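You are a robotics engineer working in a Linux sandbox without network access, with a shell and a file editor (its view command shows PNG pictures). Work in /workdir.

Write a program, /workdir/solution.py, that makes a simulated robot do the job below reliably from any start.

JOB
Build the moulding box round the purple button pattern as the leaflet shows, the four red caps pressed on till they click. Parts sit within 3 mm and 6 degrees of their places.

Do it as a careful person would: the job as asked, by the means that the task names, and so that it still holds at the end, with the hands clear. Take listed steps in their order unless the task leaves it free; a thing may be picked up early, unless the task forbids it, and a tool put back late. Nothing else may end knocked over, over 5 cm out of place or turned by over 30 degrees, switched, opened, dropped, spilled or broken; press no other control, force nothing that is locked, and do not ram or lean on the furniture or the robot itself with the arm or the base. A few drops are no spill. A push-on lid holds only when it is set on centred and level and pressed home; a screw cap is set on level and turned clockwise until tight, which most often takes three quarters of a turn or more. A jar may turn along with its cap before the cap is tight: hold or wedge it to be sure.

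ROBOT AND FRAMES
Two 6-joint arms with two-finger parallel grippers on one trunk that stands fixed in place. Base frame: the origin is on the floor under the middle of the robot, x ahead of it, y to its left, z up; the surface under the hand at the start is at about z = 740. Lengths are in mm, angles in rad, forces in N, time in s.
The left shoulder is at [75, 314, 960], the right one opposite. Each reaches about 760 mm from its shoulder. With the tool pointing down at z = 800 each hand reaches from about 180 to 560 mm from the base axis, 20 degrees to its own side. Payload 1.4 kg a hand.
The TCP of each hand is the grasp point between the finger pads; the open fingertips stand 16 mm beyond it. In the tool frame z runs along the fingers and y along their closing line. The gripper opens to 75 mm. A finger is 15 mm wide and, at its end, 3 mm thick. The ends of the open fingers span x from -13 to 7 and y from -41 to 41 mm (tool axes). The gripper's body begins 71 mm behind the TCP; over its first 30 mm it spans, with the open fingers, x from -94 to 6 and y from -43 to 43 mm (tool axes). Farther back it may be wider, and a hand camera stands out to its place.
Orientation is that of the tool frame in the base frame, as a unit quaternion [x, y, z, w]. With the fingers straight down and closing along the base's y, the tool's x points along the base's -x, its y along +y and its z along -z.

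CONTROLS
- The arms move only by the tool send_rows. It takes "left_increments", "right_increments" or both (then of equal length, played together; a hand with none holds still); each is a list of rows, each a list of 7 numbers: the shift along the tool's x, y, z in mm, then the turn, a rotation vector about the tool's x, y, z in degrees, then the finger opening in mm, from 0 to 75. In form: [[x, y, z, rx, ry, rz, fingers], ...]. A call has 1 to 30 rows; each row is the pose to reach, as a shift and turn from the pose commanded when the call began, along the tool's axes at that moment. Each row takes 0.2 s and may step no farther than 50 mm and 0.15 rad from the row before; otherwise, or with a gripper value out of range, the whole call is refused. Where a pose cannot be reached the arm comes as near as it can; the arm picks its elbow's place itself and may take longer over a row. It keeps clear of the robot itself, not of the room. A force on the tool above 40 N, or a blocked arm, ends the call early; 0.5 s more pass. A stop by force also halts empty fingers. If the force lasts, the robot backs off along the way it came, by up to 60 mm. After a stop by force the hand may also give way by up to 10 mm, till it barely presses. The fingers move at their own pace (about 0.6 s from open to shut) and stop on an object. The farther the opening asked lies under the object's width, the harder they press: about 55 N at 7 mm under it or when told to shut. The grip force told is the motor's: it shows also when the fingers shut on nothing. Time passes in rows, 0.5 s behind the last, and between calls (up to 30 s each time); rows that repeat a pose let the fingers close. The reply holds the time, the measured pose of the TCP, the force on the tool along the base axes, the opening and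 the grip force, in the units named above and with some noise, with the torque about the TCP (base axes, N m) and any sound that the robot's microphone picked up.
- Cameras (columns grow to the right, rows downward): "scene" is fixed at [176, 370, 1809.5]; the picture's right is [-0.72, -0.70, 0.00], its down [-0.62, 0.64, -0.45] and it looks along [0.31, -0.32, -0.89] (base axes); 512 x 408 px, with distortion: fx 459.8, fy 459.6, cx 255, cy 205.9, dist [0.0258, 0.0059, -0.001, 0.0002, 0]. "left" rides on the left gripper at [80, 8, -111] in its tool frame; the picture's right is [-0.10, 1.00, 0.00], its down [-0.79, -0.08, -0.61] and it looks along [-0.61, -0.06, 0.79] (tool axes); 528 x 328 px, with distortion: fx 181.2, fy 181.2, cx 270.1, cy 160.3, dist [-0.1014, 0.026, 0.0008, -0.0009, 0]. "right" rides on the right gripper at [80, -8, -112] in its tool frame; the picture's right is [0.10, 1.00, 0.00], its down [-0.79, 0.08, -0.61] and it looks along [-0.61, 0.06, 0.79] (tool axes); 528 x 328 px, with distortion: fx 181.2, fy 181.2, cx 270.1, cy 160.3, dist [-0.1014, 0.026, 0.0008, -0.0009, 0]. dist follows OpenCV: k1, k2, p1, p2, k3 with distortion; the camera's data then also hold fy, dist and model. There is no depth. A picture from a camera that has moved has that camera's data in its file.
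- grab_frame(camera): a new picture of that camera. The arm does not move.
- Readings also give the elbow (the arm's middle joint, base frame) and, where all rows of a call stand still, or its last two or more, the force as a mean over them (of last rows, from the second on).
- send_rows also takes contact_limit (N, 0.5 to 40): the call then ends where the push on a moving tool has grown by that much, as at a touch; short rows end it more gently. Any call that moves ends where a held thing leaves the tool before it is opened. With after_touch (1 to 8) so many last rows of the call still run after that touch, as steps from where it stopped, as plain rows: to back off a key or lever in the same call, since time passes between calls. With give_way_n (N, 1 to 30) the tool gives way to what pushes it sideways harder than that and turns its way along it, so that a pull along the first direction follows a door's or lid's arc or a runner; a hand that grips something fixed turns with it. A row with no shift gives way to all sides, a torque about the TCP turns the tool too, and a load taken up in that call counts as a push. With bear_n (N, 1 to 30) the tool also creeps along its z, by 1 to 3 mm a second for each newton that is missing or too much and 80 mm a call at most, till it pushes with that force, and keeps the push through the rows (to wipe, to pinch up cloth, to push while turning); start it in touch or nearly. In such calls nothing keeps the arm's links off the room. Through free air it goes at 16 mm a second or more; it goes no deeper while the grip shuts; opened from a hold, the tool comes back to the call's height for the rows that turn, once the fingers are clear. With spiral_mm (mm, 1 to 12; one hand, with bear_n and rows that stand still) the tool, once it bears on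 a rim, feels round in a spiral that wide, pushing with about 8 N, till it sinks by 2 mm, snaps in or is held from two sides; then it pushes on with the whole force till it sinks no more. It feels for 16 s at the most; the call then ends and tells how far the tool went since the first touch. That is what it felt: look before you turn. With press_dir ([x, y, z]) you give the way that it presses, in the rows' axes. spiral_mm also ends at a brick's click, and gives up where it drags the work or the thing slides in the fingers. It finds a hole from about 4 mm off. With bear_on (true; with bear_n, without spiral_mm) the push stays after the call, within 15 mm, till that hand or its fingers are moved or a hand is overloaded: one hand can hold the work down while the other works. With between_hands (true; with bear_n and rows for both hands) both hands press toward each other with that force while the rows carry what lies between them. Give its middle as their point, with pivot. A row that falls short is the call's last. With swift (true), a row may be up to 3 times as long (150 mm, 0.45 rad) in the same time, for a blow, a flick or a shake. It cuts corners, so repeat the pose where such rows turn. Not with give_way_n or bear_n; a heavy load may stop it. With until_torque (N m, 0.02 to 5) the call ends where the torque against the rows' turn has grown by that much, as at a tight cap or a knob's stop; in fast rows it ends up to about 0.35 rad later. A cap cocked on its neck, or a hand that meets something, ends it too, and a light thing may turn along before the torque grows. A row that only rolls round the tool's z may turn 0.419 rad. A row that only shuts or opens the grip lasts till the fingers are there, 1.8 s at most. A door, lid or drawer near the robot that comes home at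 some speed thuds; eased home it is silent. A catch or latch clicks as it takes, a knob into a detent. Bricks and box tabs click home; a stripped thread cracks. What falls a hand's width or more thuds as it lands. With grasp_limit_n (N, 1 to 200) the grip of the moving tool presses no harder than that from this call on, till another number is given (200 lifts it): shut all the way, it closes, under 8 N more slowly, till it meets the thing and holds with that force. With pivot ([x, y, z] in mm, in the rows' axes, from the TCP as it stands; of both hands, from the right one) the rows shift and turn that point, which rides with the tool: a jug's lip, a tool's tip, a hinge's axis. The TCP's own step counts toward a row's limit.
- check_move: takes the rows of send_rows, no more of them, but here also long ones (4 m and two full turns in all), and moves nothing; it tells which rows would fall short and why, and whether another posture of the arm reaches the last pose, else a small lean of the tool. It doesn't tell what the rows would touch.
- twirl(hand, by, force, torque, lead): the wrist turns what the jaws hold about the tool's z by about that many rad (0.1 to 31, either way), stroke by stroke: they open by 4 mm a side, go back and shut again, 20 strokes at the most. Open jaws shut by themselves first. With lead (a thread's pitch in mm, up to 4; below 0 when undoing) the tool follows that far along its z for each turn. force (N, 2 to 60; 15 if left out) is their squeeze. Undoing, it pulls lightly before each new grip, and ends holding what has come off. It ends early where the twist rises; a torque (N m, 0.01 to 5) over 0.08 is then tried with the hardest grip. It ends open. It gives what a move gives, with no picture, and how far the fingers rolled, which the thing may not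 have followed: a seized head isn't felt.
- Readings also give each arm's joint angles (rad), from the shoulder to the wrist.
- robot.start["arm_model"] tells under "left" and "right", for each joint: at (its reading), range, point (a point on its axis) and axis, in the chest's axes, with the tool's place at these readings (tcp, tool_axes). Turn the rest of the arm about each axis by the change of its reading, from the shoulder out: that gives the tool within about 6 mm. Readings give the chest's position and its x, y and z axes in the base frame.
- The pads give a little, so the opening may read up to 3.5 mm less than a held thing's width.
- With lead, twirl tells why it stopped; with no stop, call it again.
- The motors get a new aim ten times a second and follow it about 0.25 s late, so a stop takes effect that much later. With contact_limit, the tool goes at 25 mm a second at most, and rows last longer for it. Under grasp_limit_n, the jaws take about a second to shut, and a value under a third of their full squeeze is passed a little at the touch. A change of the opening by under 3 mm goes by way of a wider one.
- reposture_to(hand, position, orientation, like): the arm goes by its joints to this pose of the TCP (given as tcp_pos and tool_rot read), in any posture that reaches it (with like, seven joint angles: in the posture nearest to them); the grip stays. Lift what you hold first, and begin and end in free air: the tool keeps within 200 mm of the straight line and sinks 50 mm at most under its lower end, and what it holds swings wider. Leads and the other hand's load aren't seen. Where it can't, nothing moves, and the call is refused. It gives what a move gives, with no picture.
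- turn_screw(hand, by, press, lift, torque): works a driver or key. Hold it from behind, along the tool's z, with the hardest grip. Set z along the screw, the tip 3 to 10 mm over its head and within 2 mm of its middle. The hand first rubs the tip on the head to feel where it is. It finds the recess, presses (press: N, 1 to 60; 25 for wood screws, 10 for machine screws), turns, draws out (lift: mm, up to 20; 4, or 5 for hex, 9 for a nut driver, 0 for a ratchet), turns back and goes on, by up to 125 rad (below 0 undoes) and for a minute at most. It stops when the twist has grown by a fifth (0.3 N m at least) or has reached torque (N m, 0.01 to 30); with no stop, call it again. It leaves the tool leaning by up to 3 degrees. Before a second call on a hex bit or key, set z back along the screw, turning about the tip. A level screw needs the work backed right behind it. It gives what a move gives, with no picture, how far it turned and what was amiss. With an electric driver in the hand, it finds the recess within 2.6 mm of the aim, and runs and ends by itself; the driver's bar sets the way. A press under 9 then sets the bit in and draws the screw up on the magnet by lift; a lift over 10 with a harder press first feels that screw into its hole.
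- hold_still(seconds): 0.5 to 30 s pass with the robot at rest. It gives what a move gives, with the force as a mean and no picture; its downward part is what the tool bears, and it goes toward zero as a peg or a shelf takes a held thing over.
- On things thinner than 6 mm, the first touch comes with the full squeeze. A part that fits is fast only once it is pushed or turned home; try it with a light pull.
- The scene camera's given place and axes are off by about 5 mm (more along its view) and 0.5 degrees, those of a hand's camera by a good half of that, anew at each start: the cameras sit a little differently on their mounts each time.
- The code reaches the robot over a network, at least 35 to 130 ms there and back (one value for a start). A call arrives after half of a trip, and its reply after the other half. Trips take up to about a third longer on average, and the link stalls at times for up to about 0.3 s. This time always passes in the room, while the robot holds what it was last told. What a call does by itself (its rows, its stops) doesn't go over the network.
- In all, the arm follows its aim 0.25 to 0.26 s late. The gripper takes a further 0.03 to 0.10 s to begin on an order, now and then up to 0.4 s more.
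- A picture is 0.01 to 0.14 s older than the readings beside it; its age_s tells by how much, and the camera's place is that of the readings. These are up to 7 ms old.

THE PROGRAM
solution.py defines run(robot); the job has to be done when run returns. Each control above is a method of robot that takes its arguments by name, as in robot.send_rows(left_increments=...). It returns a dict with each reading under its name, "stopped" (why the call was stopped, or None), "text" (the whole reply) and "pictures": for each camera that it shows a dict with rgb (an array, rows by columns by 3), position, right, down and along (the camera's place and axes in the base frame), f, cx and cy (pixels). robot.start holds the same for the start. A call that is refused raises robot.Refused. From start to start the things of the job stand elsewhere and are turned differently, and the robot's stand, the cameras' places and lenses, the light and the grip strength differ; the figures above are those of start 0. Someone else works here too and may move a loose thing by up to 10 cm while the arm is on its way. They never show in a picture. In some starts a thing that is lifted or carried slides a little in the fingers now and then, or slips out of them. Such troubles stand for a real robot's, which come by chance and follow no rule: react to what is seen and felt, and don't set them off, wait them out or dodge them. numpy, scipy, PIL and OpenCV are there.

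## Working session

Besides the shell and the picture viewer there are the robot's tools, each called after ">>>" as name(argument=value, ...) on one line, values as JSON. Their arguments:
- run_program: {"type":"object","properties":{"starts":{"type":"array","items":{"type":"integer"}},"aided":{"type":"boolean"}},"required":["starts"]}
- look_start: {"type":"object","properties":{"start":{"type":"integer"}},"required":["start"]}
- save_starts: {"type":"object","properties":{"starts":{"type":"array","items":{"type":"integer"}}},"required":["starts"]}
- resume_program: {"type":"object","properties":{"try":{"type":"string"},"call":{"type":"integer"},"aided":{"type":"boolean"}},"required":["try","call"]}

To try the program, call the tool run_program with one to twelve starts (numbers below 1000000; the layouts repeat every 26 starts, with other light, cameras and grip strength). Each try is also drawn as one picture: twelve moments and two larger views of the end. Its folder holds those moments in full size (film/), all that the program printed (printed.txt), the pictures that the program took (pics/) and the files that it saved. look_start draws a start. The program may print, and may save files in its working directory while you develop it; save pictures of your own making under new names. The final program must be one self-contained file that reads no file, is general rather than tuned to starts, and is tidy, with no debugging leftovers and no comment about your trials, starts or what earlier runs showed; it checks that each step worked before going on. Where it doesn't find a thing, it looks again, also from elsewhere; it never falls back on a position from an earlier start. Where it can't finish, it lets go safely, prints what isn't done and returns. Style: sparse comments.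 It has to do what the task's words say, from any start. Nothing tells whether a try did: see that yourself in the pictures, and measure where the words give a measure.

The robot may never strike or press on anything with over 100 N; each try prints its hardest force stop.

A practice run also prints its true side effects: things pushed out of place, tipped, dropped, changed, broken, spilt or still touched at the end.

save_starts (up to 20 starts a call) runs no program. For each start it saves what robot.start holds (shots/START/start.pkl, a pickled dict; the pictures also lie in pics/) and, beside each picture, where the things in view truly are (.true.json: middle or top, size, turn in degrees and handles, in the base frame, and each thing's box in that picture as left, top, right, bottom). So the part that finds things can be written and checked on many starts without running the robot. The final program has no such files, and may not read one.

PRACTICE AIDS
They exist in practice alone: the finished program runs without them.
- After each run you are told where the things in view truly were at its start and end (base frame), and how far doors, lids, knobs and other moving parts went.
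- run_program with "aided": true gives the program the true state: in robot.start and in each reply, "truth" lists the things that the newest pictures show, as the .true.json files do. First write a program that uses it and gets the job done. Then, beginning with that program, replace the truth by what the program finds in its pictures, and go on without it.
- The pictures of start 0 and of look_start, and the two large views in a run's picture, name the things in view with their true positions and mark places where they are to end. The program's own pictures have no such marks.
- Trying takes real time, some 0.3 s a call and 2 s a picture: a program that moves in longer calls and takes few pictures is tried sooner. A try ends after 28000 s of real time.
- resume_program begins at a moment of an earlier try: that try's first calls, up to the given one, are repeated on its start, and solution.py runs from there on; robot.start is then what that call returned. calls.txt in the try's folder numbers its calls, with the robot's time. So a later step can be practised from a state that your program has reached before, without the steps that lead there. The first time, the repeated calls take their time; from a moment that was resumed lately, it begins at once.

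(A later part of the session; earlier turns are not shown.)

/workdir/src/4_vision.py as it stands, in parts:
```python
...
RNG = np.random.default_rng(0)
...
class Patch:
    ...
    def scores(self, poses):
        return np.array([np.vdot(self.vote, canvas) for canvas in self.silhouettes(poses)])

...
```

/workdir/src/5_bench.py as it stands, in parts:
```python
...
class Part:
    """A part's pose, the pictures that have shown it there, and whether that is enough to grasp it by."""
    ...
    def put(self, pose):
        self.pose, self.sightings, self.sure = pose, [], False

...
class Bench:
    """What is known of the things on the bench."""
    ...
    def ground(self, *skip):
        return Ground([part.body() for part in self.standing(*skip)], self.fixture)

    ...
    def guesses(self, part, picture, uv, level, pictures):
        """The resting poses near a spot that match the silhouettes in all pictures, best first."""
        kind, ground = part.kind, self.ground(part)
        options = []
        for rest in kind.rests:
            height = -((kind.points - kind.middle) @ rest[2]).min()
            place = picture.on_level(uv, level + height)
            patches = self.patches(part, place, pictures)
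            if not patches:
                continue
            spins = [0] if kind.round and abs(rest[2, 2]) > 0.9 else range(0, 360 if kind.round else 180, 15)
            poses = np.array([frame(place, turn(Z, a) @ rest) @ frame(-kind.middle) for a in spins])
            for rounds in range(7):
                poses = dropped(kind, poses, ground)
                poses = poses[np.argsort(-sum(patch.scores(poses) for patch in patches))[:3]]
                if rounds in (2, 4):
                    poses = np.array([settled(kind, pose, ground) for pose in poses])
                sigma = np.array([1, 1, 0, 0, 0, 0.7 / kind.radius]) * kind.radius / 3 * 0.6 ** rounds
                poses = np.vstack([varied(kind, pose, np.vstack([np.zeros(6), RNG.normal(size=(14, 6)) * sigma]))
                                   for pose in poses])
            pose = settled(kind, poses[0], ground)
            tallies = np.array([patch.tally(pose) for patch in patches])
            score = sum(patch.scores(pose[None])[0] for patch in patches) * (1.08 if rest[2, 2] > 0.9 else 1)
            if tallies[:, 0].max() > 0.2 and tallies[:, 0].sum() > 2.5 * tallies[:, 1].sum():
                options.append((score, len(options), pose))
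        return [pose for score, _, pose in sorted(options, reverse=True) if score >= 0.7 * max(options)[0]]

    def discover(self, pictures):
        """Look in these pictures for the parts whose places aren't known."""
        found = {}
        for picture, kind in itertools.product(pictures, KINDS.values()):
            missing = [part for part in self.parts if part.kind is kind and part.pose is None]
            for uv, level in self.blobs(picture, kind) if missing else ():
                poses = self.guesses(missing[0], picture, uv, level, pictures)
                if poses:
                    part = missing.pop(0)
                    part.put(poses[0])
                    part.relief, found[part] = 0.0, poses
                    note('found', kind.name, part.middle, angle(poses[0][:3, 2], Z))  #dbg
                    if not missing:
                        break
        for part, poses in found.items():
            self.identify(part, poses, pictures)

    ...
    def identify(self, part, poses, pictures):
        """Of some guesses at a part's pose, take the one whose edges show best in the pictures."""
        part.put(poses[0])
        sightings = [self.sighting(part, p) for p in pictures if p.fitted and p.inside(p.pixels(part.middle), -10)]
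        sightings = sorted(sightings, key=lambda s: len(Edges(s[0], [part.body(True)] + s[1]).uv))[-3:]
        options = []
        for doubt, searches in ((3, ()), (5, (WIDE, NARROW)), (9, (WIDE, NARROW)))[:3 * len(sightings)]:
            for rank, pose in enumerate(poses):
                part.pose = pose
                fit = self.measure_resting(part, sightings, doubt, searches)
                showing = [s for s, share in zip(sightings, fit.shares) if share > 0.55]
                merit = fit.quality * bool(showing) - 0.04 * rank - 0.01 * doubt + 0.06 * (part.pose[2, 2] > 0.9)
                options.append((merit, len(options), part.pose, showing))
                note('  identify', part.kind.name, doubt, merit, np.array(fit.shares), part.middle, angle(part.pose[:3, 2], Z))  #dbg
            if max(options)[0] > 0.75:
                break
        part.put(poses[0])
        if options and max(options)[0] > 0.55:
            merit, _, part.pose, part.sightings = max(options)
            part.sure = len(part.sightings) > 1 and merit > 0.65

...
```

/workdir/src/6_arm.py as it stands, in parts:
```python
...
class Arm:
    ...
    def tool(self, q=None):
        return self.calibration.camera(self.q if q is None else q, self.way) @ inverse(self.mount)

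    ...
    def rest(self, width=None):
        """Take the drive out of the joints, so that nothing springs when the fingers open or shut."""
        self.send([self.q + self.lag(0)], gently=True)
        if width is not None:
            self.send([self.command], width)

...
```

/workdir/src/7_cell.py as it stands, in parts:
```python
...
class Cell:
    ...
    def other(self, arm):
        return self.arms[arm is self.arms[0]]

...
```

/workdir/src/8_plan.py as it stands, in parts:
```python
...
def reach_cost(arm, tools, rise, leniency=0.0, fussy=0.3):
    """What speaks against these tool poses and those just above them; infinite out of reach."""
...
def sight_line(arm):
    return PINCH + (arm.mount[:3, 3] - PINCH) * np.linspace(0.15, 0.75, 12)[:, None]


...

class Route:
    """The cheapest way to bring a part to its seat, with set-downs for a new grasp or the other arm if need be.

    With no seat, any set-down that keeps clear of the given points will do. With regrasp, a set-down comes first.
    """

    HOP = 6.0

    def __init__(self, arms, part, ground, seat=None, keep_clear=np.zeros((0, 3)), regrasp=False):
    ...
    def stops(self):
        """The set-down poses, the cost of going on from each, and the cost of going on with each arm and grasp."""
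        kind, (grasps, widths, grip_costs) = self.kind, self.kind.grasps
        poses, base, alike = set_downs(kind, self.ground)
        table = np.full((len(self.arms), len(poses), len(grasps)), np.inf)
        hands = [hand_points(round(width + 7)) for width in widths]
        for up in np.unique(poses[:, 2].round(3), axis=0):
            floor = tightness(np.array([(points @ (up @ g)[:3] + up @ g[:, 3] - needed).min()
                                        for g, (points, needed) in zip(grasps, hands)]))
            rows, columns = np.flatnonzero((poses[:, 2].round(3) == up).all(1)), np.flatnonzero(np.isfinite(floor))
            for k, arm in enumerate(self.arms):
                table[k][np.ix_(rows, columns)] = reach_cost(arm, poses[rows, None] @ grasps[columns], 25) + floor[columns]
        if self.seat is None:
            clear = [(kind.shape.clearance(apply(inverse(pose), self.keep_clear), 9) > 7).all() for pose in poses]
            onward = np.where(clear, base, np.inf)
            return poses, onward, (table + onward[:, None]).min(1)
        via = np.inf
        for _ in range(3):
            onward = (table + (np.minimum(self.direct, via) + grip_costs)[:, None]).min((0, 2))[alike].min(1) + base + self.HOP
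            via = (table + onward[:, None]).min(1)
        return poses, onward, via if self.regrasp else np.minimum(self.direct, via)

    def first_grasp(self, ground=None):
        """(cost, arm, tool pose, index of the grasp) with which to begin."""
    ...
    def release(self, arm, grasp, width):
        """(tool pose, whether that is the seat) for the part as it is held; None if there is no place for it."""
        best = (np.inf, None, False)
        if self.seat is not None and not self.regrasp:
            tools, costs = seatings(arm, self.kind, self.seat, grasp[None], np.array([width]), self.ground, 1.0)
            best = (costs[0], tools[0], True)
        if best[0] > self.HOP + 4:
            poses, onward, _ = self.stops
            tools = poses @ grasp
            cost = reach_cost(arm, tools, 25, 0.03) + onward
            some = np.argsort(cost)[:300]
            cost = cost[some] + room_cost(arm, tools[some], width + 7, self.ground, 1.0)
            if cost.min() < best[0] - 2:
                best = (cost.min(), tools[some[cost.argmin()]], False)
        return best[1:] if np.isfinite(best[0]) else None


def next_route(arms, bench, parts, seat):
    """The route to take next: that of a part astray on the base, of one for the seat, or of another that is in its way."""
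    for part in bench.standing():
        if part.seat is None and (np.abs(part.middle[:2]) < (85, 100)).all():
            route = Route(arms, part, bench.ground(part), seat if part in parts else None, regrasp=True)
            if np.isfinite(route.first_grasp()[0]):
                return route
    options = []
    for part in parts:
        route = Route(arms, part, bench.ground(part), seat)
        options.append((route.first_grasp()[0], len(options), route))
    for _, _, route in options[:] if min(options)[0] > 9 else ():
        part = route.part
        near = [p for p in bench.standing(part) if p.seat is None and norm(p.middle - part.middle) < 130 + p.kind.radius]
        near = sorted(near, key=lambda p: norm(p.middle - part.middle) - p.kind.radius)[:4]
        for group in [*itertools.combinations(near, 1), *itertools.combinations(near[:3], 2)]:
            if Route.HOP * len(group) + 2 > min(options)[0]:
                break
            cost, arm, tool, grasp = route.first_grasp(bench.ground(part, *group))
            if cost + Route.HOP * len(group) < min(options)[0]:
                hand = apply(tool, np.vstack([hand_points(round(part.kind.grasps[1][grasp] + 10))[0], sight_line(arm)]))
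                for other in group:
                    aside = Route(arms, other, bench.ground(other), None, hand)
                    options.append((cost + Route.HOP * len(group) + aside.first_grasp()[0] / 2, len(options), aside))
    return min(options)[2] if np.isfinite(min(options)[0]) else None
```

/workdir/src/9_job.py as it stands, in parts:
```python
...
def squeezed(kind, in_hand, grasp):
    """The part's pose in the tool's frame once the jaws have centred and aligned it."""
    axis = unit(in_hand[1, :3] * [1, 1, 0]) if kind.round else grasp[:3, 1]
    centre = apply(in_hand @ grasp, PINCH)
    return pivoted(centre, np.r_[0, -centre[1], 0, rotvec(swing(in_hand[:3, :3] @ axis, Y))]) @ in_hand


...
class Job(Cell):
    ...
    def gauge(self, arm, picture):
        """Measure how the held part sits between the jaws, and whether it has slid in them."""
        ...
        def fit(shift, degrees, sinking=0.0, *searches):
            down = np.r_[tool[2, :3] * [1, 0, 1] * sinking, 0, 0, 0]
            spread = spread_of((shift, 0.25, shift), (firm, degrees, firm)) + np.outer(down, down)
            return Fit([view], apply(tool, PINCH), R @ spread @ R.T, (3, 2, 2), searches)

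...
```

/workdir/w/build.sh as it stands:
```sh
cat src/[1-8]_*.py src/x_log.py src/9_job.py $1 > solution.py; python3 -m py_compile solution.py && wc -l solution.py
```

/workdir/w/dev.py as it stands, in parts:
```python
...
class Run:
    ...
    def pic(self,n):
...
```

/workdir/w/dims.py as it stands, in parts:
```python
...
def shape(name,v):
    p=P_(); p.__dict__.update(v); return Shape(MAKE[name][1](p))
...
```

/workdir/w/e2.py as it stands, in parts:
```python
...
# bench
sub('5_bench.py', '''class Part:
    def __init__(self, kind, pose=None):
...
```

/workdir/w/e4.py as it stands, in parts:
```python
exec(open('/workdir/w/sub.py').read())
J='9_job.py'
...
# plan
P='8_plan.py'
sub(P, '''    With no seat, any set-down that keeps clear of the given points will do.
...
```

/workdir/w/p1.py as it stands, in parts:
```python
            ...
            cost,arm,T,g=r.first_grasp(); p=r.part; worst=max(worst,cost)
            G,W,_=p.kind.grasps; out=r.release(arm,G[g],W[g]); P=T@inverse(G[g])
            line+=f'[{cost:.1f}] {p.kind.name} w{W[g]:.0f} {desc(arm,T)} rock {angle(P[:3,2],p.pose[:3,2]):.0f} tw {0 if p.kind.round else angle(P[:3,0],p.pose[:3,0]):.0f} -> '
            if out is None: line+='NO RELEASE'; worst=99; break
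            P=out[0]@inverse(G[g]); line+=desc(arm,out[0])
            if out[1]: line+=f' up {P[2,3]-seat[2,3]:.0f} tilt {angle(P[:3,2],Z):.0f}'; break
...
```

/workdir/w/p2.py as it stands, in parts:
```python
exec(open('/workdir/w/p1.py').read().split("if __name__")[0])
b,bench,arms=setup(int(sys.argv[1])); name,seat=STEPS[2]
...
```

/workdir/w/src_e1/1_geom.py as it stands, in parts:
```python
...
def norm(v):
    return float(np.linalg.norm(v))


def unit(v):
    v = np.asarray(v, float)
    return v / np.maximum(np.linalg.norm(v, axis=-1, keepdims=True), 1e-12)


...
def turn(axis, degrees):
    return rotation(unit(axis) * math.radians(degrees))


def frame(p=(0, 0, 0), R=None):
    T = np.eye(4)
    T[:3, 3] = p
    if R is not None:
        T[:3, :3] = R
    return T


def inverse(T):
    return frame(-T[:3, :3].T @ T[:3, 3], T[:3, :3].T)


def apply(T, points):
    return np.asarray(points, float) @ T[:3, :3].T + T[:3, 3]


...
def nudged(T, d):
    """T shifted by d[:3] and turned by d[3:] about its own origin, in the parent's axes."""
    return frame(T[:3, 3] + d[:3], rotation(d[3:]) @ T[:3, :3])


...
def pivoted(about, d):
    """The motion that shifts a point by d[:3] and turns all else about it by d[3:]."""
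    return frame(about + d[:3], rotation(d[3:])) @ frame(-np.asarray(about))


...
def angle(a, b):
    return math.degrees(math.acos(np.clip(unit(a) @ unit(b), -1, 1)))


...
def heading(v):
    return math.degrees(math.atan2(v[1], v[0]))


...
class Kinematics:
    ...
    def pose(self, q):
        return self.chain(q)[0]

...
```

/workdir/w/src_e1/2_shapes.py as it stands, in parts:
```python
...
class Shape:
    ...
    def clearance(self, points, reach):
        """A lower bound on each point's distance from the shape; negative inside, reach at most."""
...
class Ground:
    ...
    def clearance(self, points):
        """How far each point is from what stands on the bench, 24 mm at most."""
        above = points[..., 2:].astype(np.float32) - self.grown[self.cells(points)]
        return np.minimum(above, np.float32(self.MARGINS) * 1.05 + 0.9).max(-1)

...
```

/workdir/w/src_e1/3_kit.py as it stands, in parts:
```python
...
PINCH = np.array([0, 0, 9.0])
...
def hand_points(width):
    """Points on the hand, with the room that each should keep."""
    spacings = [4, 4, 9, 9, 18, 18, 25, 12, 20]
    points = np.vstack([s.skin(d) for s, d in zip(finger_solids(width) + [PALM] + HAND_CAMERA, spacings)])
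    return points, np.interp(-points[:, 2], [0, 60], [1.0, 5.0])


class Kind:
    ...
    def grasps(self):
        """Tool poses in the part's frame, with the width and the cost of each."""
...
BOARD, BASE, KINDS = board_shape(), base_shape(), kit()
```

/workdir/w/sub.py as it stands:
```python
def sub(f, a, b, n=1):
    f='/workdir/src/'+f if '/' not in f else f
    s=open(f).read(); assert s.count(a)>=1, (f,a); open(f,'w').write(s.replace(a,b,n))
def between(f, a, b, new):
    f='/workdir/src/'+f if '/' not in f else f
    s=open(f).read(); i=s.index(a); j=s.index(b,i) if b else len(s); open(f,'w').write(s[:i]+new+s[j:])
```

```bash
cd /workdir; cat > w/e5.py <<'EOF'
exec(open('/workdir/w/sub.py').read())
B='5_bench.py'
between(B, "            score = sum(patch.scores(pose[None])[0]", "    def discover(self", '''            matches = tallies[:, 0].max() > 0.2 and tallies[:, 0].sum() > 2.5 * tallies[:, 1].sum()
            score = sum(patch.scores(pose[None])[0] for patch in patches)
            options.append((matches * max(score, 0) * (1.15 if rest[2, 2] > 0.9 else 1), len(options), pose))
        best = max(options, default=[0])[0]
        return [pose for score, k, pose in sorted(options, reverse=True) if best > 0 and (score > 0.7 * best or k == 0)]

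''')
sub(B, "merit = fit.quality * bool(showing) - 0.04 * rank - 0.01 * doubt + 0.06 * (part.pose[2, 2] > 0.9)", "merit = fit.quality * bool(showing) - 0.02 * rank - 0.01 * doubt - 0.13 * (part.pose[2, 2] < 0.7)")
sub(B, "if max(options)[0] > 0.75:\n                break\n        part.put(poses[0])\n        if options and max(options)[0] > 0.55:", "if max(options)[0] > 0.75:\n                break\n        part.put(poses[0])\n        if options and max(options)[0] > 0.5:")
sub(B, "part.sure = len(part.sightings) > 1 and merit > 0.65", "part.sure = len(part.sightings) > 1 and merit > 0.65 and part.pose[2, 2] > 0.7")
EOF
python3 w/e5.py
cat > w/t6.py <<'EOF'
"""gauge: false slides on recorded episodes, and recovery of synthetic ones"""
exec(open('/workdir/w/dev.py').read())
class A: pass
LOG=[]
def note(*a): LOG.append(a)
def keep(*a): pass
rng=np.random.default_rng(1)
import collections
stat=collections.defaultdict(list)
for run in sys.argv[2:]:
    r=Run(run); job=Job.__new__(Job); job.bench=Bench(); eps=[]; last=None
    for n in sorted(r.kept):
        h=r.kept[n]['held']
        if h and not last: eps.append([])
        if h: eps[-1].append(n)
        last=h
    for ep in eps[:22]:
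        k0=r.kept[ep[0]]; name=k0['held'][0]; arm=A(); arm.held=Part(KINDS[name]); arm.anchor=arm.in_hand=k0['held'][1]
        for i,n in enumerate(ep[:14]):
            k=r.kept[n]; p=r.pic(n); job.bench.parts=[Part(KINDS[m],T) for m,T,s in k['parts']]
            LOG.clear(); job.gauge(arm,p)
            if any(l[0]=='SLID' for l in LOG): print(run,n,name,'SLID',[l[1:] for l in LOG if l[0] in ('  refutes','SLID')],flush=True)
            if i==2 and sys.argv[1]=='s':
                true=arm.in_hand; down=unit(p.tool[2,:3]*[-1,0,-1])
                for tag,s,a in (('down3',3,0),('down6',6,0),('turn6',0,6*rng.choice([-1,1])),('both',5,12*rng.choice([-1,1]))):
                    b=A(); b.held=arm.held; b.anchor=b.in_hand=pivoted(PINCH,np.r_[-down*s,0,np.radians(a),0])@true
                    job.gauge(b,p); job.gauge(b,p)
                    e=b.in_hand[:3,3]-true[:3,3]; e=p.tool[:3,:3]@e
                    stat[name,tag].append((norm(e[:2]),abs(e[2]),angle(b.in_hand[:3,2],true[:3,2])))
for k in sorted(stat):
    v=np.array(stat[k]); print(k,len(v),'ok',np.mean((v[:,0]<1.5)&(v[:,1]<2)&(v[:,2]<3)).round(2),'median',np.median(v,0),'max',v.max(0))
EOF
(python3 w/t6.py n 019_start26 019_start27 019_start33 019_start44 019_start32 > w/o1.txt 2>&1 &) ; python3 w/t6.py s 019_start37 019_start41 019_start51 018_start3 018_start12; cat w/o1.txt
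```

```text
('bridge', 'both') 5 ok 0.8 median [0.02 0.01 0.02] max [ 3.99  3.91 11.98]
('bridge', 'down3') 5 ok 1.0 median [0.09 0.12 0.04] max [0.13 0.23 0.07]
('bridge', 'down6') 5 ok 1.0 median [0.11 0.01 0.03] max [0.25 0.42 0.12]
('bridge', 'turn6') 5 ok 1.0 median [0.14 0.05 0.16] max [0.22 0.16 0.23]
('cap', 'both') 20 ok 0.4 median [0.86 1.63 4.17] max [ 3.02  4.22 12.19]
('cap', 'down3') 20 ok 0.95 median [0.73 0.95 0.12] max [1.21 3.   0.34]
('cap', 'down6') 20 ok 0.55 median [0.86 0.64 0.32] max [2.68 3.9  3.49]
('cap', 'turn6') 20 ok 0.0 median [1.19 0.39 5.75] max [1.7  0.99 6.  ]
('cone', 'both') 10 ok 0.2 median [0.64 1.1  4.96] max [ 2.41  5.56 12.11]
('cone', 'down3') 10 ok 0.6 median [0.94 1.44 0.05] max [1.29 2.79 0.26]
('cone', 'down6') 10 ok 0.5 median [0.82 2.25 0.37] max [2.31 5.48 2.5 ]
('cone', 'turn6') 10 ok 0.0 median [0.95 0.14 5.84] max [1.54 0.24 5.95]
('notched wall', 'both') 10 ok 0.8 median [0.23 0.24 0.5 ] max [ 5.98  5.75 11.83]
('notched wall', 'down3') 10 ok 0.8 median [0.24 0.73 0.26] max [1.14 2.85 1.21]
('notched wall', 'down6') 10 ok 0.5 median [0.41 1.21 0.69] max [1.94 5.73 1.87]
('notched wall', 'turn6') 10 ok 0.5 median [1.09 0.25 3.12] max [3.92 1.11 5.94]
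('pattern', 'both') 5 ok 0.8 median [0.14 0.14 0.34] max [ 3.43  5.5  12.  ]
('pattern', 'down3') 5 ok 1.0 median [0.22 0.45 0.32] max [0.34 0.8  0.64]
('pattern', 'down6') 5 ok 1.0 median [0.49 0.92 0.48] max [0.65 1.17 0.87]
('pattern', 'turn6') 5 ok 0.6 median [0.55 0.12 0.85] max [1.7  1.79 6.  ]
('pin', 'both') 5 ok 0.6 median [1.07 1.53 1.38] max [14.51  4.79 12.01]
('pin', 'down3') 5 ok 1.0 median [0.48 1.28 0.31] max [1.02 1.65 0.39]
('pin', 'down6') 5 ok 0.6 median [0.78 1.27 0.69] max [1.14 3.67 2.97]
('pin', 'turn6') 5 ok 0.2 median [6.24 0.24 5.52] max [6.46 1.1  5.85]
('short wall', 'both') 10 ok 0.3 median [ 7.07  5.62 11.84] max [ 8.98 12.23 12.12]
('short wall', 'down3') 10 ok 0.3 median [0.59 2.34 0.25] max [1.18 3.01 0.84]
('short wall', 'down6') 10 ok 0.2 median [0.27 5.64 0.36] max [1.32 6.   1.63]
('short wall', 'turn6') 10 ok 0.0 median [3.86 0.3  5.86] max [4.27 2.69 6.07]
019_start44 100 pattern SLID [(46, np.float64(0.782608695652174), 47, np.float64(0.40425531914893614)), (array([-1.18,  5.74,  4.09, -2.72,  0.52, -0.75]),)]
019_start44 107 pattern SLID [(41, np.float64(1.0), 50, np.float64(0.18)), (array([ 0.43, -3.24, -1.57,  2.91, -0.26,  0.49]),)]
019_start44 880 bridge SLID [(80, np.float64(0.9875), 97, np.float64(0.28865979381443296)), (array([ 7.11, -3.98,  0.37, -0.22, -1.11,  0.62]),)]
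```

```bash
cd /workdir; cat w/o1.txt; cat w/v3.py; awk -F'[][ ]' '$2>=60 && $2<=135' runs/019_start44/trace.txt | grep -vE "settle|kick" | cut -c1-170 | head -70
```

```text
019_start44 100 pattern SLID [(46, np.float64(0.782608695652174), 47, np.float64(0.40425531914893614)), (array([-1.18,  5.74,  4.09, -2.72,  0.52, -0.75]),)]
019_start44 107 pattern SLID [(41, np.float64(1.0), 50, np.float64(0.18)), (array([ 0.43, -3.24, -1.57,  2.91, -0.26,  0.49]),)]
019_start44 880 bridge SLID [(80, np.float64(0.9875), 97, np.float64(0.28865979381443296)), (array([ 7.11, -3.98,  0.37, -0.22, -1.11,  0.62]),)]
"""v3.py scale half cols run:call[:p|o|b] ..."""
exec(open('/workdir/w/dev.py').read())
s,half,cols=map(int,sys.argv[1:4]); ims=[]; R={}
for a in sys.argv[4:]:
    name,n,*m=a.split(':'); m=m[0] if m else 'b'
    if name not in R: R={name:Run(name)}
    for o in ([False] if 'p' in m else [True] if 'o' in m else [False,True]): ims.append(R[name].view(int(n),s,half,None,o,'h' in m))
mont(ims,'/workdir/w/a.png',cols)
[60 160s] FETCH pattern right 11.31 [ -49.85 -217.98    7.91] lean 5.98 opening 64 rise 20.97
[62 170s] look right q 0.94 185 [-0.18  0.49 -0.17  0.02  0.01  0.05] sd [0.29 0.3  0.17 0.08 0.07 0.07]
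[62 170s] locate pattern 0.89 [-0.28  0.91 -1.24 -5.59  0.26  0.55] [ -50.09 -216.29    6.63] 5.57
[62 170s] relief 5.67
[66 176s] look right q 0.98 244 [ 0.16 -0.04 -0.06 -0.03  0.   -0.01] sd [0.24 0.22 0.14 0.07 0.06 0.06]
[66 176s] locate pattern 0.71 [ 0.24 -0.4   1.11  5.6  -0.33 -0.32] [ -49.89 -217.48    7.78] 0.14
[66 176s] locate pattern 0.69 [ 0.23 -0.35  1.11  5.61 -0.33 -0.39] [ -49.91 -217.42    7.78] 0.14
[66 176s] locate pattern 0.69 [ 0.23 -0.32  1.12  5.61 -0.33 -0.4 ] [ -49.91 -217.4     7.79] 0.14
[66 176s] relief 6.40
[69 180s] look right q 0.96 221 [-0.83 -0.54 -0.71 -0.09  0.24 -0.03] sd [0.23 0.21 0.14 0.06 0.05 0.06]
[69 180s] locate pattern 0.73 [-0.01  1.64  0.06  0.11  0.02  0.17] [ -49.9  -215.85    7.84] 0.18
[69 180s] locate pattern 0.73 [-0.01  1.64  0.06  0.11  0.02  0.16] [ -49.9  -215.85    7.84] 0.18
[69 180s] locate pattern 0.74 [-0.01  1.64  0.06  0.11  0.02  0.15] [ -49.91 -215.85    7.84] 0.18
[69 180s] relief 7.33
[72 185s] shut 1.10 53.20 54
[73 185s] look right q 0.98 244 [ 0.31 -0.15  0.26  0.    0.   -0.08] sd [0.34 0.28 0.21 0.1  0.09 0.08]
[73 185s] gauge 0.86 0.97 88 [-0.12 -1.77 -1.84 -0.43 -0.19  0.47]
[75 188s] look right q 0.98 234 [ 0.27 -0.2   0.95 -0.02 -0.03 -0.06] sd [0.25 0.23 0.17 0.06 0.06 0.06]
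[75 188s] gauge 0.69 0.72 120 [-0.02  0.13 -0.71  0.45 -0.36  0.41]
[75 188s]   wide 0.72 0.97 123 [-0.09 -4.26 -1.94  2.85  0.23  0.07]
[75 188s] SLID [-0.09 -4.26 -1.94  2.85  0.23  0.07]
[75 188s] DELIVER True [ 0.   0.  20.9] tilt 12.00 lean 15.64 depth 4.57
[78 202s] look right q 0.91 544 [ 2.28  1.24  0.93  0.19 -0.17  0.03] sd [0.19 0.16 0.12 0.07 0.07 0.04]
[78 202s] gauge 0.76 1.00 123 [-0.02 -0.07  0.36  0.68  0.07  0.32]
[80 204s] look right q 0.90 601 [-0.22 -0.1  -0.16 -0.06 -0.01 -0.  ] sd [0.13 0.12 0.1  0.06 0.05 0.03]
[80 204s] gauge 0.74 0.99 122 [-0.2   0.2   0.58  0.65  0.16  0.18]
[80 204s] ALIGN [ 3.85  3.35  6.69  0.46 -1.28  0.54]
[89 214s] look right q 0.92 581 [-0.15 -0.06 -0.41 -0.07  0.06 -0.05] sd [0.12 0.11 0.09 0.05 0.05 0.03]
[89 214s] gauge 0.76 0.89 121 [0.06 0.03 0.46 0.71 0.14 0.08]
[89 214s] ALIGN [-1.25  0.18  0.15 -0.39 -0.33  0.09]
[93 217s] look right q 0.91 588 [ 0.23 -0.4   0.22 -0.04 -0.02 -0.03] sd [0.11 0.09 0.08 0.04 0.04 0.02]
[93 217s] gauge 0.62 0.78 119 [ 0.02  0.33  0.61  0.48  0.28 -0.42]
[93 217s]   wide 0.74 0.87 125 [-1.29  2.91  4.46  1.09  0.42  0.93]
[93 217s] ALIGN [ 0.02  0.03  1.59 -0.24 -0.63  0.45]
[98 222s] look right q 0.90 587 [ 0.15 -0.46 -0.03 -0.02  0.01 -0.04] sd [0.1  0.09 0.08 0.04 0.04 0.02]
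[98 222s] gauge 0.62 0.85 119 [ 0.14  0.17  0.42  0.51  0.29 -0.33]
[98 222s]   wide 0.76 0.89 133 [-1.7   3.07  5.04  1.58  0.7   0.98]
[98 222s] ALIGN [-0.95  0.35  2.09 -0.17 -0.29 -0.09]
[100 224s] look right q 0.87 610 [ 0.93 -0.31  0.59  0.03 -0.19 -0.05] sd [0.1  0.09 0.08 0.04 0.04 0.02]
[100 224s] gauge 0.64 0.88 118 [-0.09  0.26  0.58  0.56  0.31 -0.18]
[100 224s] ALIGN [ 0.38  0.37  2.14 -0.27 -0.55 -0.22]
[101 226s] PECK 0 0 read [-1.41 -0.55  0.57]
[104 230s] look right q 0.90 587 [ 0.07 -0.5  -1.04  0.05  0.14 -0.08] sd [0.19 0.15 0.11 0.07 0.08 0.03]
[104 230s] gauge 0.73 0.86 122 [-0.23  0.36  0.7   0.58  0.27  0.03]
[104 230s] FEEL [-0.49 -0.02  2.62  0.29  0.4   0.62] read [-0.87 -0.45  1.42]
[107 234s] look right q 0.86 567 [-0.87  0.97 -0.76  0.02  0.07  0.07] sd [0.1  0.1  0.1  0.05 0.04 0.03]
[107 234s] gauge 0.74 1.00 123 [-0.2   0.3   0.7   0.66  0.21 -0.1 ]
[107 234s] ALIGN [ 3.15  3.5   5.19  0.58 -0.77  0.09]
[111 238s] look right q 0.89 606 [-0.33 -0.3   0.1  -0.03  0.02  0.05] sd [0.1  0.09 0.08 0.04 0.04 0.02]
[111 238s] gauge 0.61 0.91 116 [ 0.15  0.1   0.39  0.53  0.23 -0.24]
[111 238s] ALIGN [-1.37  0.56  2.32 -0.23 -0.04  0.19]
[113 239s] look right q 0.87 613 [ 0.37 -0.62  0.19 -0.01 -0.03 -0.02] sd [0.1  0.09 0.08 0.04 0.04 0.02]
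[113 239s] gauge 0.69 0.92 116 [-0.25  0.24  0.64  0.58  0.25  0.22]
[113 239s] ALIGN [ 0.26  0.28  2.33 -0.38 -0.35 -0.33]
[114 241s] PECK 0 0.80 read [-0.59 -0.64  1.26]
[117 245s] look right q 0.89 591 [-0.17 -0.83 -0.97  0.    0.06 -0.09] sd [0.19 0.16 0.11 0.07 0.08 0.03]
[117 245s] gauge 0.72 0.90 123 [-0.3   0.31  0.77  0.58  0.18  0.06]
[117 245s] FEEL [-0.15 -0.27  3.1   0.46  0.04  0.21] read [-0.59 -1.16  2.08]
[120 248s] look right q 0.91 601 [-0.32  0.92 -0.62  0.02  0.03  0.02] sd [0.11 0.09 0.08 0.04 0.04 0.03]
[120 248s] gauge 0.74 0.98 121 [-0.26  0.22  0.64  0.64  0.21  0.18]
[120 248s] ALIGN [ 2.21  3.19  5.32  0.31 -0.77  0.03]
[122 250s] look right q 0.92 587 [ 0.2  -0.23  0.46 -0.02 -0.04  0.02] sd [0.11 0.09 0.08 0.04 0.04 0.02]
[122 250s] gauge 0.81 0.82 119 [-0.14  0.97  1.    0.27  0.26 -0.66]
[122 250s]   wide 0.81 0.85 118 [-0.36  2.29  2.16 -0.42  0.69 -0.61]
[122 250s] ALIGN [-0.45 -0.47 -0.54 -0.24 -0.58  0.94]
[124 252s] look right q 0.92 580 [ 0.61 -0.38  0.31  0.01 -0.   -0.11] sd [0.1  0.09 0.08 0.04 0.04 0.03]
[124 252s] gauge 0.75 0.90 120 [ 0.03  0.15  0.54  0.66  0.25 -0.17]
[124 252s] ALIGN [-0.54  0.78  0.49 -0.31 -0.26 -0.33]
[127 255s] look right q 0.91 592 [ 0.02 -0.54  0.23 -0.02 -0.02 -0.01] sd [0.1  0.09 0.08 0.04 0.04 0.02]
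[127 255s] gauge 0.65 0.81 122 [-0.21  1.41  1.28  0.05  0.41 -0.58]
```

```bash
cd /workdir; python3 w/v3.py 3 62 4 019_start44:62:b 019_start44:66:b 019_start44:69:b 019_start44:73:b 019_start44:75:b 019_start44:100:b
```

```text
(no output)
```

View /workdir/w/a.png

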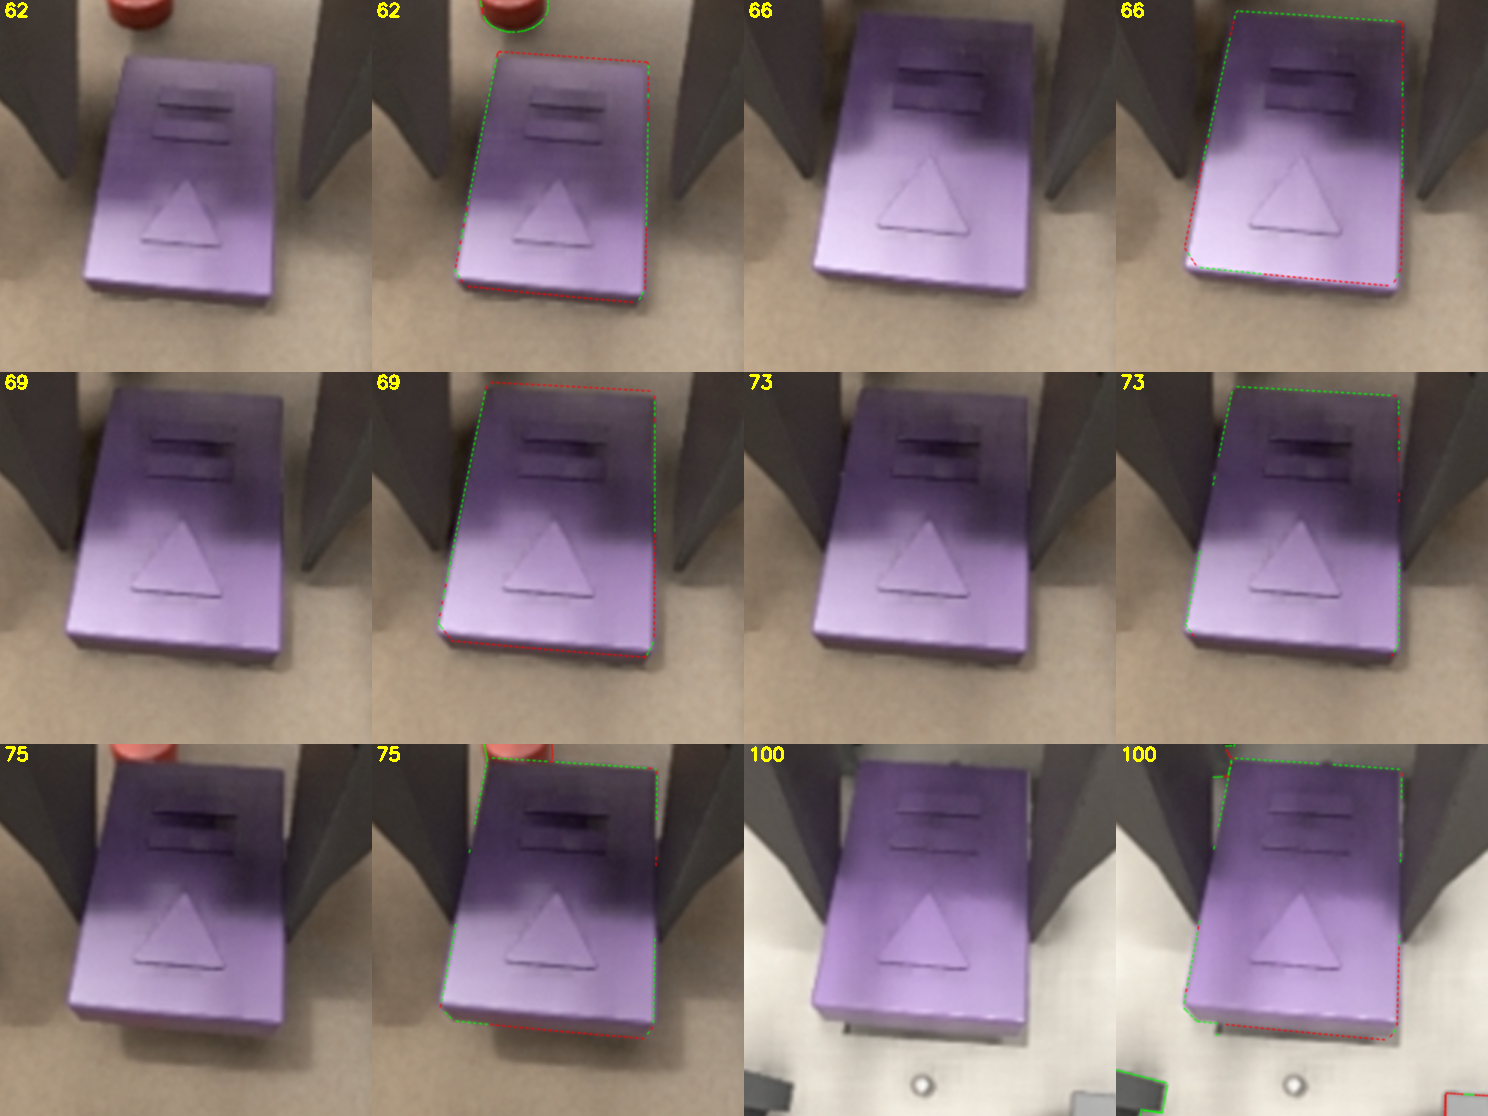

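```bash
cd /workdir; sh w/build.sh; python3 -u w/p1.py 4 12 22
```

```text
2277 solution.py
== layout 4 [565. -20. 749.]
pattern      [6.5] pattern w54 l lean 42 bend 1.51 j4 -0.59 j5 -0.84 rock 0 tw 0 -> l lean 43 bend 0.72 j4 -0.59 j5 -1.02 up 4 tilt 8
cone         [0.1] short wall w6 l lean 6 bend 0.89 j4 0.10 j5 1.68 rock 0 tw 0 -> l lean 6 bend 0.84 j4 -0.10 j5 -1.36 PARK [-30. 245.   0.] 90 tilt 0
             [0.0] short wall w6 l lean 5 bend 1.10 j4 0.01 j5 1.64 rock 0 tw 0 -> l lean 0 bend 0.92 j4 0.00 j5 1.64 PARK [-30. 245.   0.] 90 tilt 0
             [0.0] short wall w6 l lean 5 bend 1.10 j4 0.01 j5 1.64 rock 0 tw 0 -> l lean 0 bend 0.92 j4 0.00 j5 1.64 PARK [-30. 245.   0.] 90 tilt 0
             [0.0] short wall w6 l lean 5 bend 1.10 j4 0.01 j5 1.64 rock 0 tw 0 -> l lean 0 bend 0.92 j4 0.00 j5 1.64 PARK [-30. 245.   0.] 90 tilt 0
             [0.0] short wall w6 l lean 5 bend 1.10 j4 0.01 j5 1.64 rock 0 tw 0 -> l lean 0 bend 0.92 j4 0.00 j5 1.64 PARK [-30. 245.   0.] 90 tilt 0
             
short wall   [6.1] short wall w6 l lean 48 bend 1.28 j4 -0.83 j5 -1.77 rock 0 tw 0 -> l lean 48 bend 0.75 j4 0.57 j5 0.61 up 16 tilt 0
cpu 88
== layout 12 [565.  80. 749.]
bridge       [12.7] bridge w30 r lean 54 bend 0.55 j4 -0.74 j5 -0.84 rock 6 tw 40 -> r lean 54 bend 0.80 j4 0.60 j5 0.52 up 0 tilt 0
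cpu 49
== layout 22 [565. 130. 749.]
cone         [8.7] cone w16 l lean 24 bend 0.63 j4 -0.11 j5 -0.26 rock 0 tw 0 -> l lean 24 bend 0.83 j4 -0.36 j5 -1.01 up 0 tilt 0
cone         [17.7] cone w16 r lean 30 bend 1.10 j4 0.39 j5 -0.86 rock 0 tw 0 -> r lean 50 bend 0.61 j4 -0.64 j5 -0.67 up 1 tilt 10
bridge       [7.7] bridge w30 r lean 48 bend 1.22 j4 -0.70 j5 -0.86 rock 0 tw 0 -> r lean 49 bend 0.71 j4 0.48 j5 0.71 up 3 tilt 10
cpu 51
```

>>> run_program(starts=[59])

```text
start 59: the program ran to its end; ended at 1021 s after 502 calls; force stops 0; side effects: mould key2 on the floor; picture: runs/020_start59/film.png
truly, at the start (base frame, mm): purple button pattern middle [343.0, 101.0, 758.0], turned 135.0 degrees; green locating cone middle [385.0, -136.0, 759.0], turned 179.0 degrees; notched mould wall middle [545.0, 275.0, 773.0], turned -90.0 degrees; short mould wall middle [425.0, 275.0, 773.0], turned -90.0 degrees; green locating cone middle [305.0, 174.0, 751.0], turned 130.0 degrees; notched mould wall middle [605.0, 275.0, 773.0], turned -90.0 degrees; short mould wall middle [485.0, 275.0, 773.0], turned -90.0 degrees; grey sprue bridge middle [597.0, -339.0, 756.0], turned -122.0 degrees; yellow sprue pin middle [659.0, -253.0, 784.0], turned -160.0 degrees; red post cap middle [385.0, -214.0, 756.0], turned 165.0 degrees; red post cap middle [526.0, -122.0, 756.0], turned -142.0 degrees; red post cap middle [463.0, -349.0, 752.0], turned -161.0 degrees; red post cap middle [303.0, -104.0, 752.0], turned -44.0 degrees; slotted mould base middle [515.0, 30.0, 786.0], turned -90.0 degrees; mould work board middle [580.0, 30.0, 757.0], turned -90.0 degrees
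truly, at the end (base frame, mm): purple button pattern middle [515.0, 31.0, 773.0], turned -90.0 degrees; green locating cone middle [515.0, 83.0, 779.0], turned 64.0 degrees; notched mould wall middle [545.0, 275.0, 773.0], turned -90.0 degrees; short mould wall middle [425.0, 275.0, 773.0], turned -90.0 degrees; notched mould wall middle [605.0, 275.0, 773.0], turned -90.0 degrees; short mould wall middle [485.0, 275.0, 773.0], turned -90.0 degrees; grey sprue bridge middle [597.0, -339.0, 756.0], turned -122.0 degrees; yellow sprue pin middle [659.0, -253.0, 784.0], turned -160.0 degrees; red post cap middle [385.0, -214.0, 756.0], turned 165.0 degrees; red post cap middle [526.0, -122.0, 756.0], turned -142.0 degrees; red post cap middle [463.0, -349.0, 752.0], turned -161.0 degrees; red post cap middle [303.0, -104.0, 752.0], turned -44.0 degrees
Stopped: no loose cone was found
Not done: cone, notched wall, notched wall, short wall, short wall, cap, cap, cap, cap, bridge, pin
cpu 295 calls 502
```

```bash
cd /workdir; grep -E "=====|FETCH|DELIVER|PECK|FEEL|CHECK|TEXT|DROPPED|gone|found|shut|Error|Trouble|SLID|unfitted|UNSEATED|NO ROUTE|INSPECT|STUDY" runs/020_start59/trace.txt | cut -c1-170 | head -90
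```

```text
[25 57s] found cone [-129.54 -166.12   10.01] 0.00
[25 57s] found cap [-129.37 -244.45    7.01] 0.00
[25 57s] found cap [  11.35 -151.97    7.01] 0.00
[25 57s] found cap [ -51.8  -379.32    2.85] 20.07
[25 57s] found pin [ 146.04 -283.56   52.01] 0.00
[25 57s] found pattern [-170.61   70.85    8.01] 0.00
[25 57s] found cone [-211.2   144.59   -0.63] 90.08
[25 57s] found cap [-211.5  -134.12    2.71] 19.35
[25 57s] found bridge [  82.2  -374.44    7.53] 171.15
[25 57s] ===== pattern
[25 57s] FETCH pattern right 4.47 [-171.65   70.91    7.98] lean 30.09 opening 72 rise 22.43
[36 96s] shut 1.06 53.00 54
[39 98s] DELIVER True [ 0.    0.   17.18] tilt 4.00 lean 29.33 depth 4.66
[54 124s] PECK 0 0 0 read [-0.5  -0.02 -5.64]
[56 125s] FEEL [ 0.1   0.3  -5.27 -0.51  0.62 -0.07] read [ 0.48  0.2  -4.85]
[60 130s] CHECK pattern 0.99 1.00 101 [ 0.25 -0.04  0.4 ] [ 0.08  0.24 -0.04 -0.05 -0.38  0.11] [2.11 1.99 1.99]
[60 130s] ===== cone
[60 130s] FETCH cone left 1.56 [-129.86 -166.06    9.94] lean 12.01 opening 34 rise 28.31
[71 167s] shut 0.53 14.50 16
[74 169s] DELIVER True [ 0. 54. 20.] tilt 0.00 lean 11.92 depth 6.80
[85 194s] PECK 0 0 0 read [-0.38  0.17 -1.35]
[88 197s] FEEL [ 0.19 -0.89 -7.23  0.29  0.58 -0.73] read [-0.1  -1.   -7.35]
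[92 202s] CHECK cone 1.00 1.00 29 [ 0.66 -1.58  0.14] [ 0.4  -0.52 -1.58  0.14  0.02 -0.09] [2.12 2.   1.97]
[92 202s] ===== cone
[92 202s] STUDY cone [-211.29  144.04    1.51]
[97 223s] FETCH cone right 18.79 [-211.5   143.66    0.65] lean 18.69 opening 23 rise 28.09
[106 257s] shut inf 22.90 16
[109 261s] STUDY cone [-211.5   143.66    0.65]
[116 294s] FETCH cone right 17.99 [-211.23  143.47    0.46] lean 8.76 opening 26 rise 27.33
[127 331s] shut 0.89 14.70 16
[130 334s] DELIVER False [-201.41  141.58    0.65] tilt 91.09 lean 8.41 depth 0
[133 336s]   unfitted 0.00 0
[136 340s]   unfitted 0.00 0
[141 346s] FETCH cone left 18.01 [-214.28  136.79   -0.54] lean 5.24 opening 34 rise 26.12
[152 380s] shut 0.94 14.70 16
[155 383s] DELIVER False [-205.12  136.57   -1.35] tilt 88.31 lean 5.97 depth 0
[166 394s] FETCH cone right 18.20 [-213.54  134.59   -0.77] lean 6.00 opening 34 rise 25.90
[181 433s] shut 0.81 15.10 16
[184 435s] DELIVER False [-203.27  132.66   -2.38] tilt 83.78 lean 1.32 depth 0
[187 437s]   unfitted 0.00 0
[196 448s]   unfitted 0.00 0
[198 450s]   unfitted 0.00 0
[203 457s] FETCH cone left 17.48 [-218.02  131.93   -0.52] lean 2.03 opening 34 rise 25.38
[214 489s] shut 0.55 14.70 16
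[217 492s] DELIVER False [-208.17  132.63   -0.85] tilt 89.04 lean 2.69 depth 0
[231 506s] FETCH cone left 17.55 [-219.61  127.33   -0.64] lean 3.03 opening 34 rise 25.71
[247 533s] shut 1.00 14.80 16
[250 536s] DELIVER False [-210.35  128.74   -1.39] tilt 88.33 lean 1.64 depth 0
[267 555s] STUDY cone [-222.66  123.88   -0.64]
[271 573s] FETCH cone left 17.64 [-220.48  115.87   -1.31] lean 2.03 opening 34 rise 25.41
[298 621s] shut 2.88 34.60 16
[301 625s] STUDY cone [-220.91  115.95   -1.24]
[305 644s] FETCH cone left 18.24 [-220.27  115.53   -1.07] lean 13.06 opening 34 rise 26.41
[316 674s] shut 0.45 14.80 16
[319 676s] DELIVER False [-210.33  115.02   -0.77] tilt 90.99 lean 11.40 depth 0
[322 679s]   unfitted 0.00 0
[331 690s]   unfitted 0.62 8
[337 697s]   unfitted 1.00 8
[342 704s] FETCH cone right 18.16 [-225.8   112.32   -0.61] lean 7.11 opening 34 rise 27.17
[362 747s] shut 1.70 15.00 16
[365 749s] DELIVER False [-216.91  109.59   -1.35] tilt 88.54 lean 8.13 depth 0
[368 751s]   unfitted 0.00 0
[371 755s]   unfitted 0.00 0
[376 761s] FETCH cone left 17.77 [-227.06  110.87   -0.71] lean 6.48 opening 34 rise 26.16
[394 801s] shut 1.10 14.90 16
[397 804s] DELIVER False [-218.63  106.32   -0.91] tilt 88.84 lean 5.86 depth 0
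[400 806s]   unfitted 0.00 0
[402 809s]   unfitted 0.00 0
[407 816s] FETCH cone left 17.62 [-228.71  105.47   -0.74] lean 3.13 opening 34 rise 25.78
[422 843s] shut 1.02 14.60 16
[425 846s] DELIVER False [-220.2    99.4    -1.25] tilt 89.14 lean 3.23 depth 0
[428 848s]   unfitted 0.00 0
[432 856s] TEXT heard: thud, thud
[433 856s] STUDY cone [-226.93  105.3    -0.63]
    raise Trouble(f"no loose {name} was found")
<run_path>.Trouble: no loose cone was found
```

```bash
cd /workdir; cat > w/e6.py <<'EOF'
exec(open('/workdir/w/sub.py').read())
P='8_plan.py'
sub(P, '''            tools = poses @ grasp
            cost = reach_cost(arm, tools, 25, 0.03) + onward
''', '''            spins = heading(grasp[:3, 1]) + np.array([-90, 90]) if self.kind.round else [0]
            tools = np.concatenate([poses @ frame(R=turn(Z, -spin)) @ grasp for spin in spins])
            cost = reach_cost(arm, tools, 25, 0.03) + np.tile(onward, len(spins))
''')
between(P, "            if cost + Route.HOP * len(group) < min(options)[0]:", "    return min(options)[2]", '''            cost += Route.HOP * len(group)
            if cost < min(options)[0]:
                hand = apply(tool, np.vstack([hand_points(round(part.kind.grasps[1][grasp] + 10))[0], sight_line(arm)]))
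                if not any(clear_of(other.kind, other.pose, hand) for other in group):
                    asides = [Route(arms, other, bench.ground(other), None, hand) for other in group]
                    costs = [aside.first_grasp()[0] for aside in asides]
                    options.append((cost + sum(costs) / 2, len(options), asides[np.argmin(costs)]))
''')
sub(P, "            clear = [(kind.shape.clearance(apply(inverse(pose), self.keep_clear), 9) > 7).all() for pose in poses]\n            onward = np.where(clear, base, np.inf)",
       "            onward = np.where([clear_of(kind, pose, self.keep_clear) for pose in poses], base, np.inf)")
sub(P, "class Route:", '''def clear_of(kind, pose, points):
    return (kind.shape.clearance(apply(inverse(pose), points), 9) > 7).all()


class Route:''')
s=open('/workdir/w/p1.py').read()
s=s.replace("G,W,_=p.kind.grasps; out=r.release(arm,G[g],W[g]); P=T@inverse(G[g])",
 "G,W,_=p.kind.grasps; P=T@inverse(G[g]); H=squeezed(p.kind,inverse(nudged(T,RNG.normal(size=6)*[.7,.7,.7,.017,.017,.017]))@p.pose,G[g]); out=r.release(arm,inverse(H),W[g])").replace("P=out[0]@inverse(G[g]); line","P=out[0]@H; line")
open('/workdir/w/p1.py','w').write(s)
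EOF
python3 w/e6.py; (python3 -u w/p1.py 4 7 22 > w/o1.txt 2>&1 &); python3 -u w/p1.py 23 19 0; sleep 20; cat w/o1.txt;  python3 w/t5.py -v 020_start59 | grep -E "bridge|start"
```

```text
== layout 23 [565. -20. 749.]
cone         [13.6] cone w16 l lean 6 bend 1.11 j4 -0.10 j5 -1.40 rock 0 tw 0 -> l lean 6 bend 1.36 j4 0.00 j5 0.03 PARK [-170.  110.    0.] -169 tilt 0
             [3.2] cone w16 r lean 30 bend 0.96 j4 0.52 j5 -1.72 rock 0 tw 0 -> r lean 29 bend 0.69 j4 -0.50 j5 1.81 up 0 tilt 0
cpu 71
== layout 19 [565.  80. 749.]
cone         [8.7] cone w16 l lean 24 bend 1.54 j4 0.03 j5 0.06 rock 0 tw 0 -> l lean 24 bend 0.72 j4 -0.34 j5 -0.94 up 0 tilt 0
bridge       [8.2] bridge w30 r lean 49 bend 0.55 j4 -0.73 j5 -1.18 rock 12 tw 0 -> r lean 49 bend 0.84 j4 0.57 j5 0.59 up -0 tilt 0
cpu 45
== layout 0 [515.  30. 749.]
pattern      [11.0] pattern w54 l lean 30 bend 2.31 j4 0.03 j5 0.04 rock 0 tw 0 -> l lean 31 bend 0.71 j4 0.04 j5 0.06 PARK [ -65. -175.    0.] 135 tilt 0
             [3.1] pattern w54 r lean 42 bend 1.58 j4 0.71 j5 1.29 rock 0 tw 0 -> r lean 44 bend 0.88 j4 -0.65 j5 -0.94 up 0 tilt 0
cone         [9.1] cone w16 l lean 24 bend 1.47 j4 -0.12 j5 -0.27 rock 0 tw 0 -> l lean 26 bend 0.80 j4 -0.13 j5 -0.26 up 0 tilt 0
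cpu 63
== layout 4 [565. -20. 749.]
pattern      [6.5] pattern w54 l lean 42 bend 1.51 j4 -0.59 j5 -0.84 rock 0 tw 0 -> l lean 43 bend 0.71 j4 -0.59 j5 -1.02 up 4 tilt 8
cone         [12.9] notched wall w46 l lean 48 bend 1.22 j4 0.05 j5 0.05 rock 0 tw 0 -> l lean 48 bend 0.41 j4 0.26 j5 0.24 PARK [ -65. -205.    0.] -120 tilt 0
             [7.8] cone w16 l lean 42 bend 0.68 j4 -0.26 j5 -0.31 rock 0 tw 0 -> l lean 48 bend 1.00 j4 -0.06 j5 -0.05 up 1 tilt 5
cpu 64
== layout 7 [515.  30. 749.]
cone         [21.0] cone w16 l lean 0 bend 1.95 j4 0.00 j5 0.58 rock 0 tw 0 -> l lean 0 bend 1.89 j4 -0.00 j5 1.39 PARK [-170.    140.      7.92] -30 tilt 90
             [7.0] cone w16 r lean 48 bend 1.57 j4 -0.02 j5 -0.02 rock 0 tw 0 -> r lean 42 bend 0.90 j4 -0.73 j5 1.71 up 2 tilt 0
cpu 67
== layout 22 [565. 130. 749.]
cone         [8.7] cone w16 l lean 24 bend 0.63 j4 -0.11 j5 -0.26 rock 0 tw 0 -> l lean 22 bend 0.93 j4 -0.24 j5 -0.65 up 0 tilt 0
cone         [17.7] cone w16 r lean 30 bend 1.10 j4 0.39 j5 -0.86 rock 0 tw 0 -> r lean 50 bend 0.64 j4 -0.63 j5 -0.67 up 1 tilt 10
bridge       [7.7] bridge w30 r lean 48 bend 1.22 j4 -0.70 j5 -0.86 rock 0 tw 0 -> r lean 49 bend 0.72 j4 0.49 j5 0.71 up 3 tilt 10
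cpu 55
   found bridge [  85.53 -374.62    8.37] 4.11
     identify bridge 3 0.94 [0.97 1.   0.94] [  82.19 -368.92    8.75] 4.83
     identify bridge 3 0.65 [0.82 0.86 0.81] [  81.91 -368.73    8.15] 176.51
     identify bridge 3 0.21 [0.27 0.57 0.35] [  82.29 -371.68   14.49] 82.11
020_start59 17  | cone [-210.  143.   -0.] e2.5 y0 t90/65 n3 UNSURE
```

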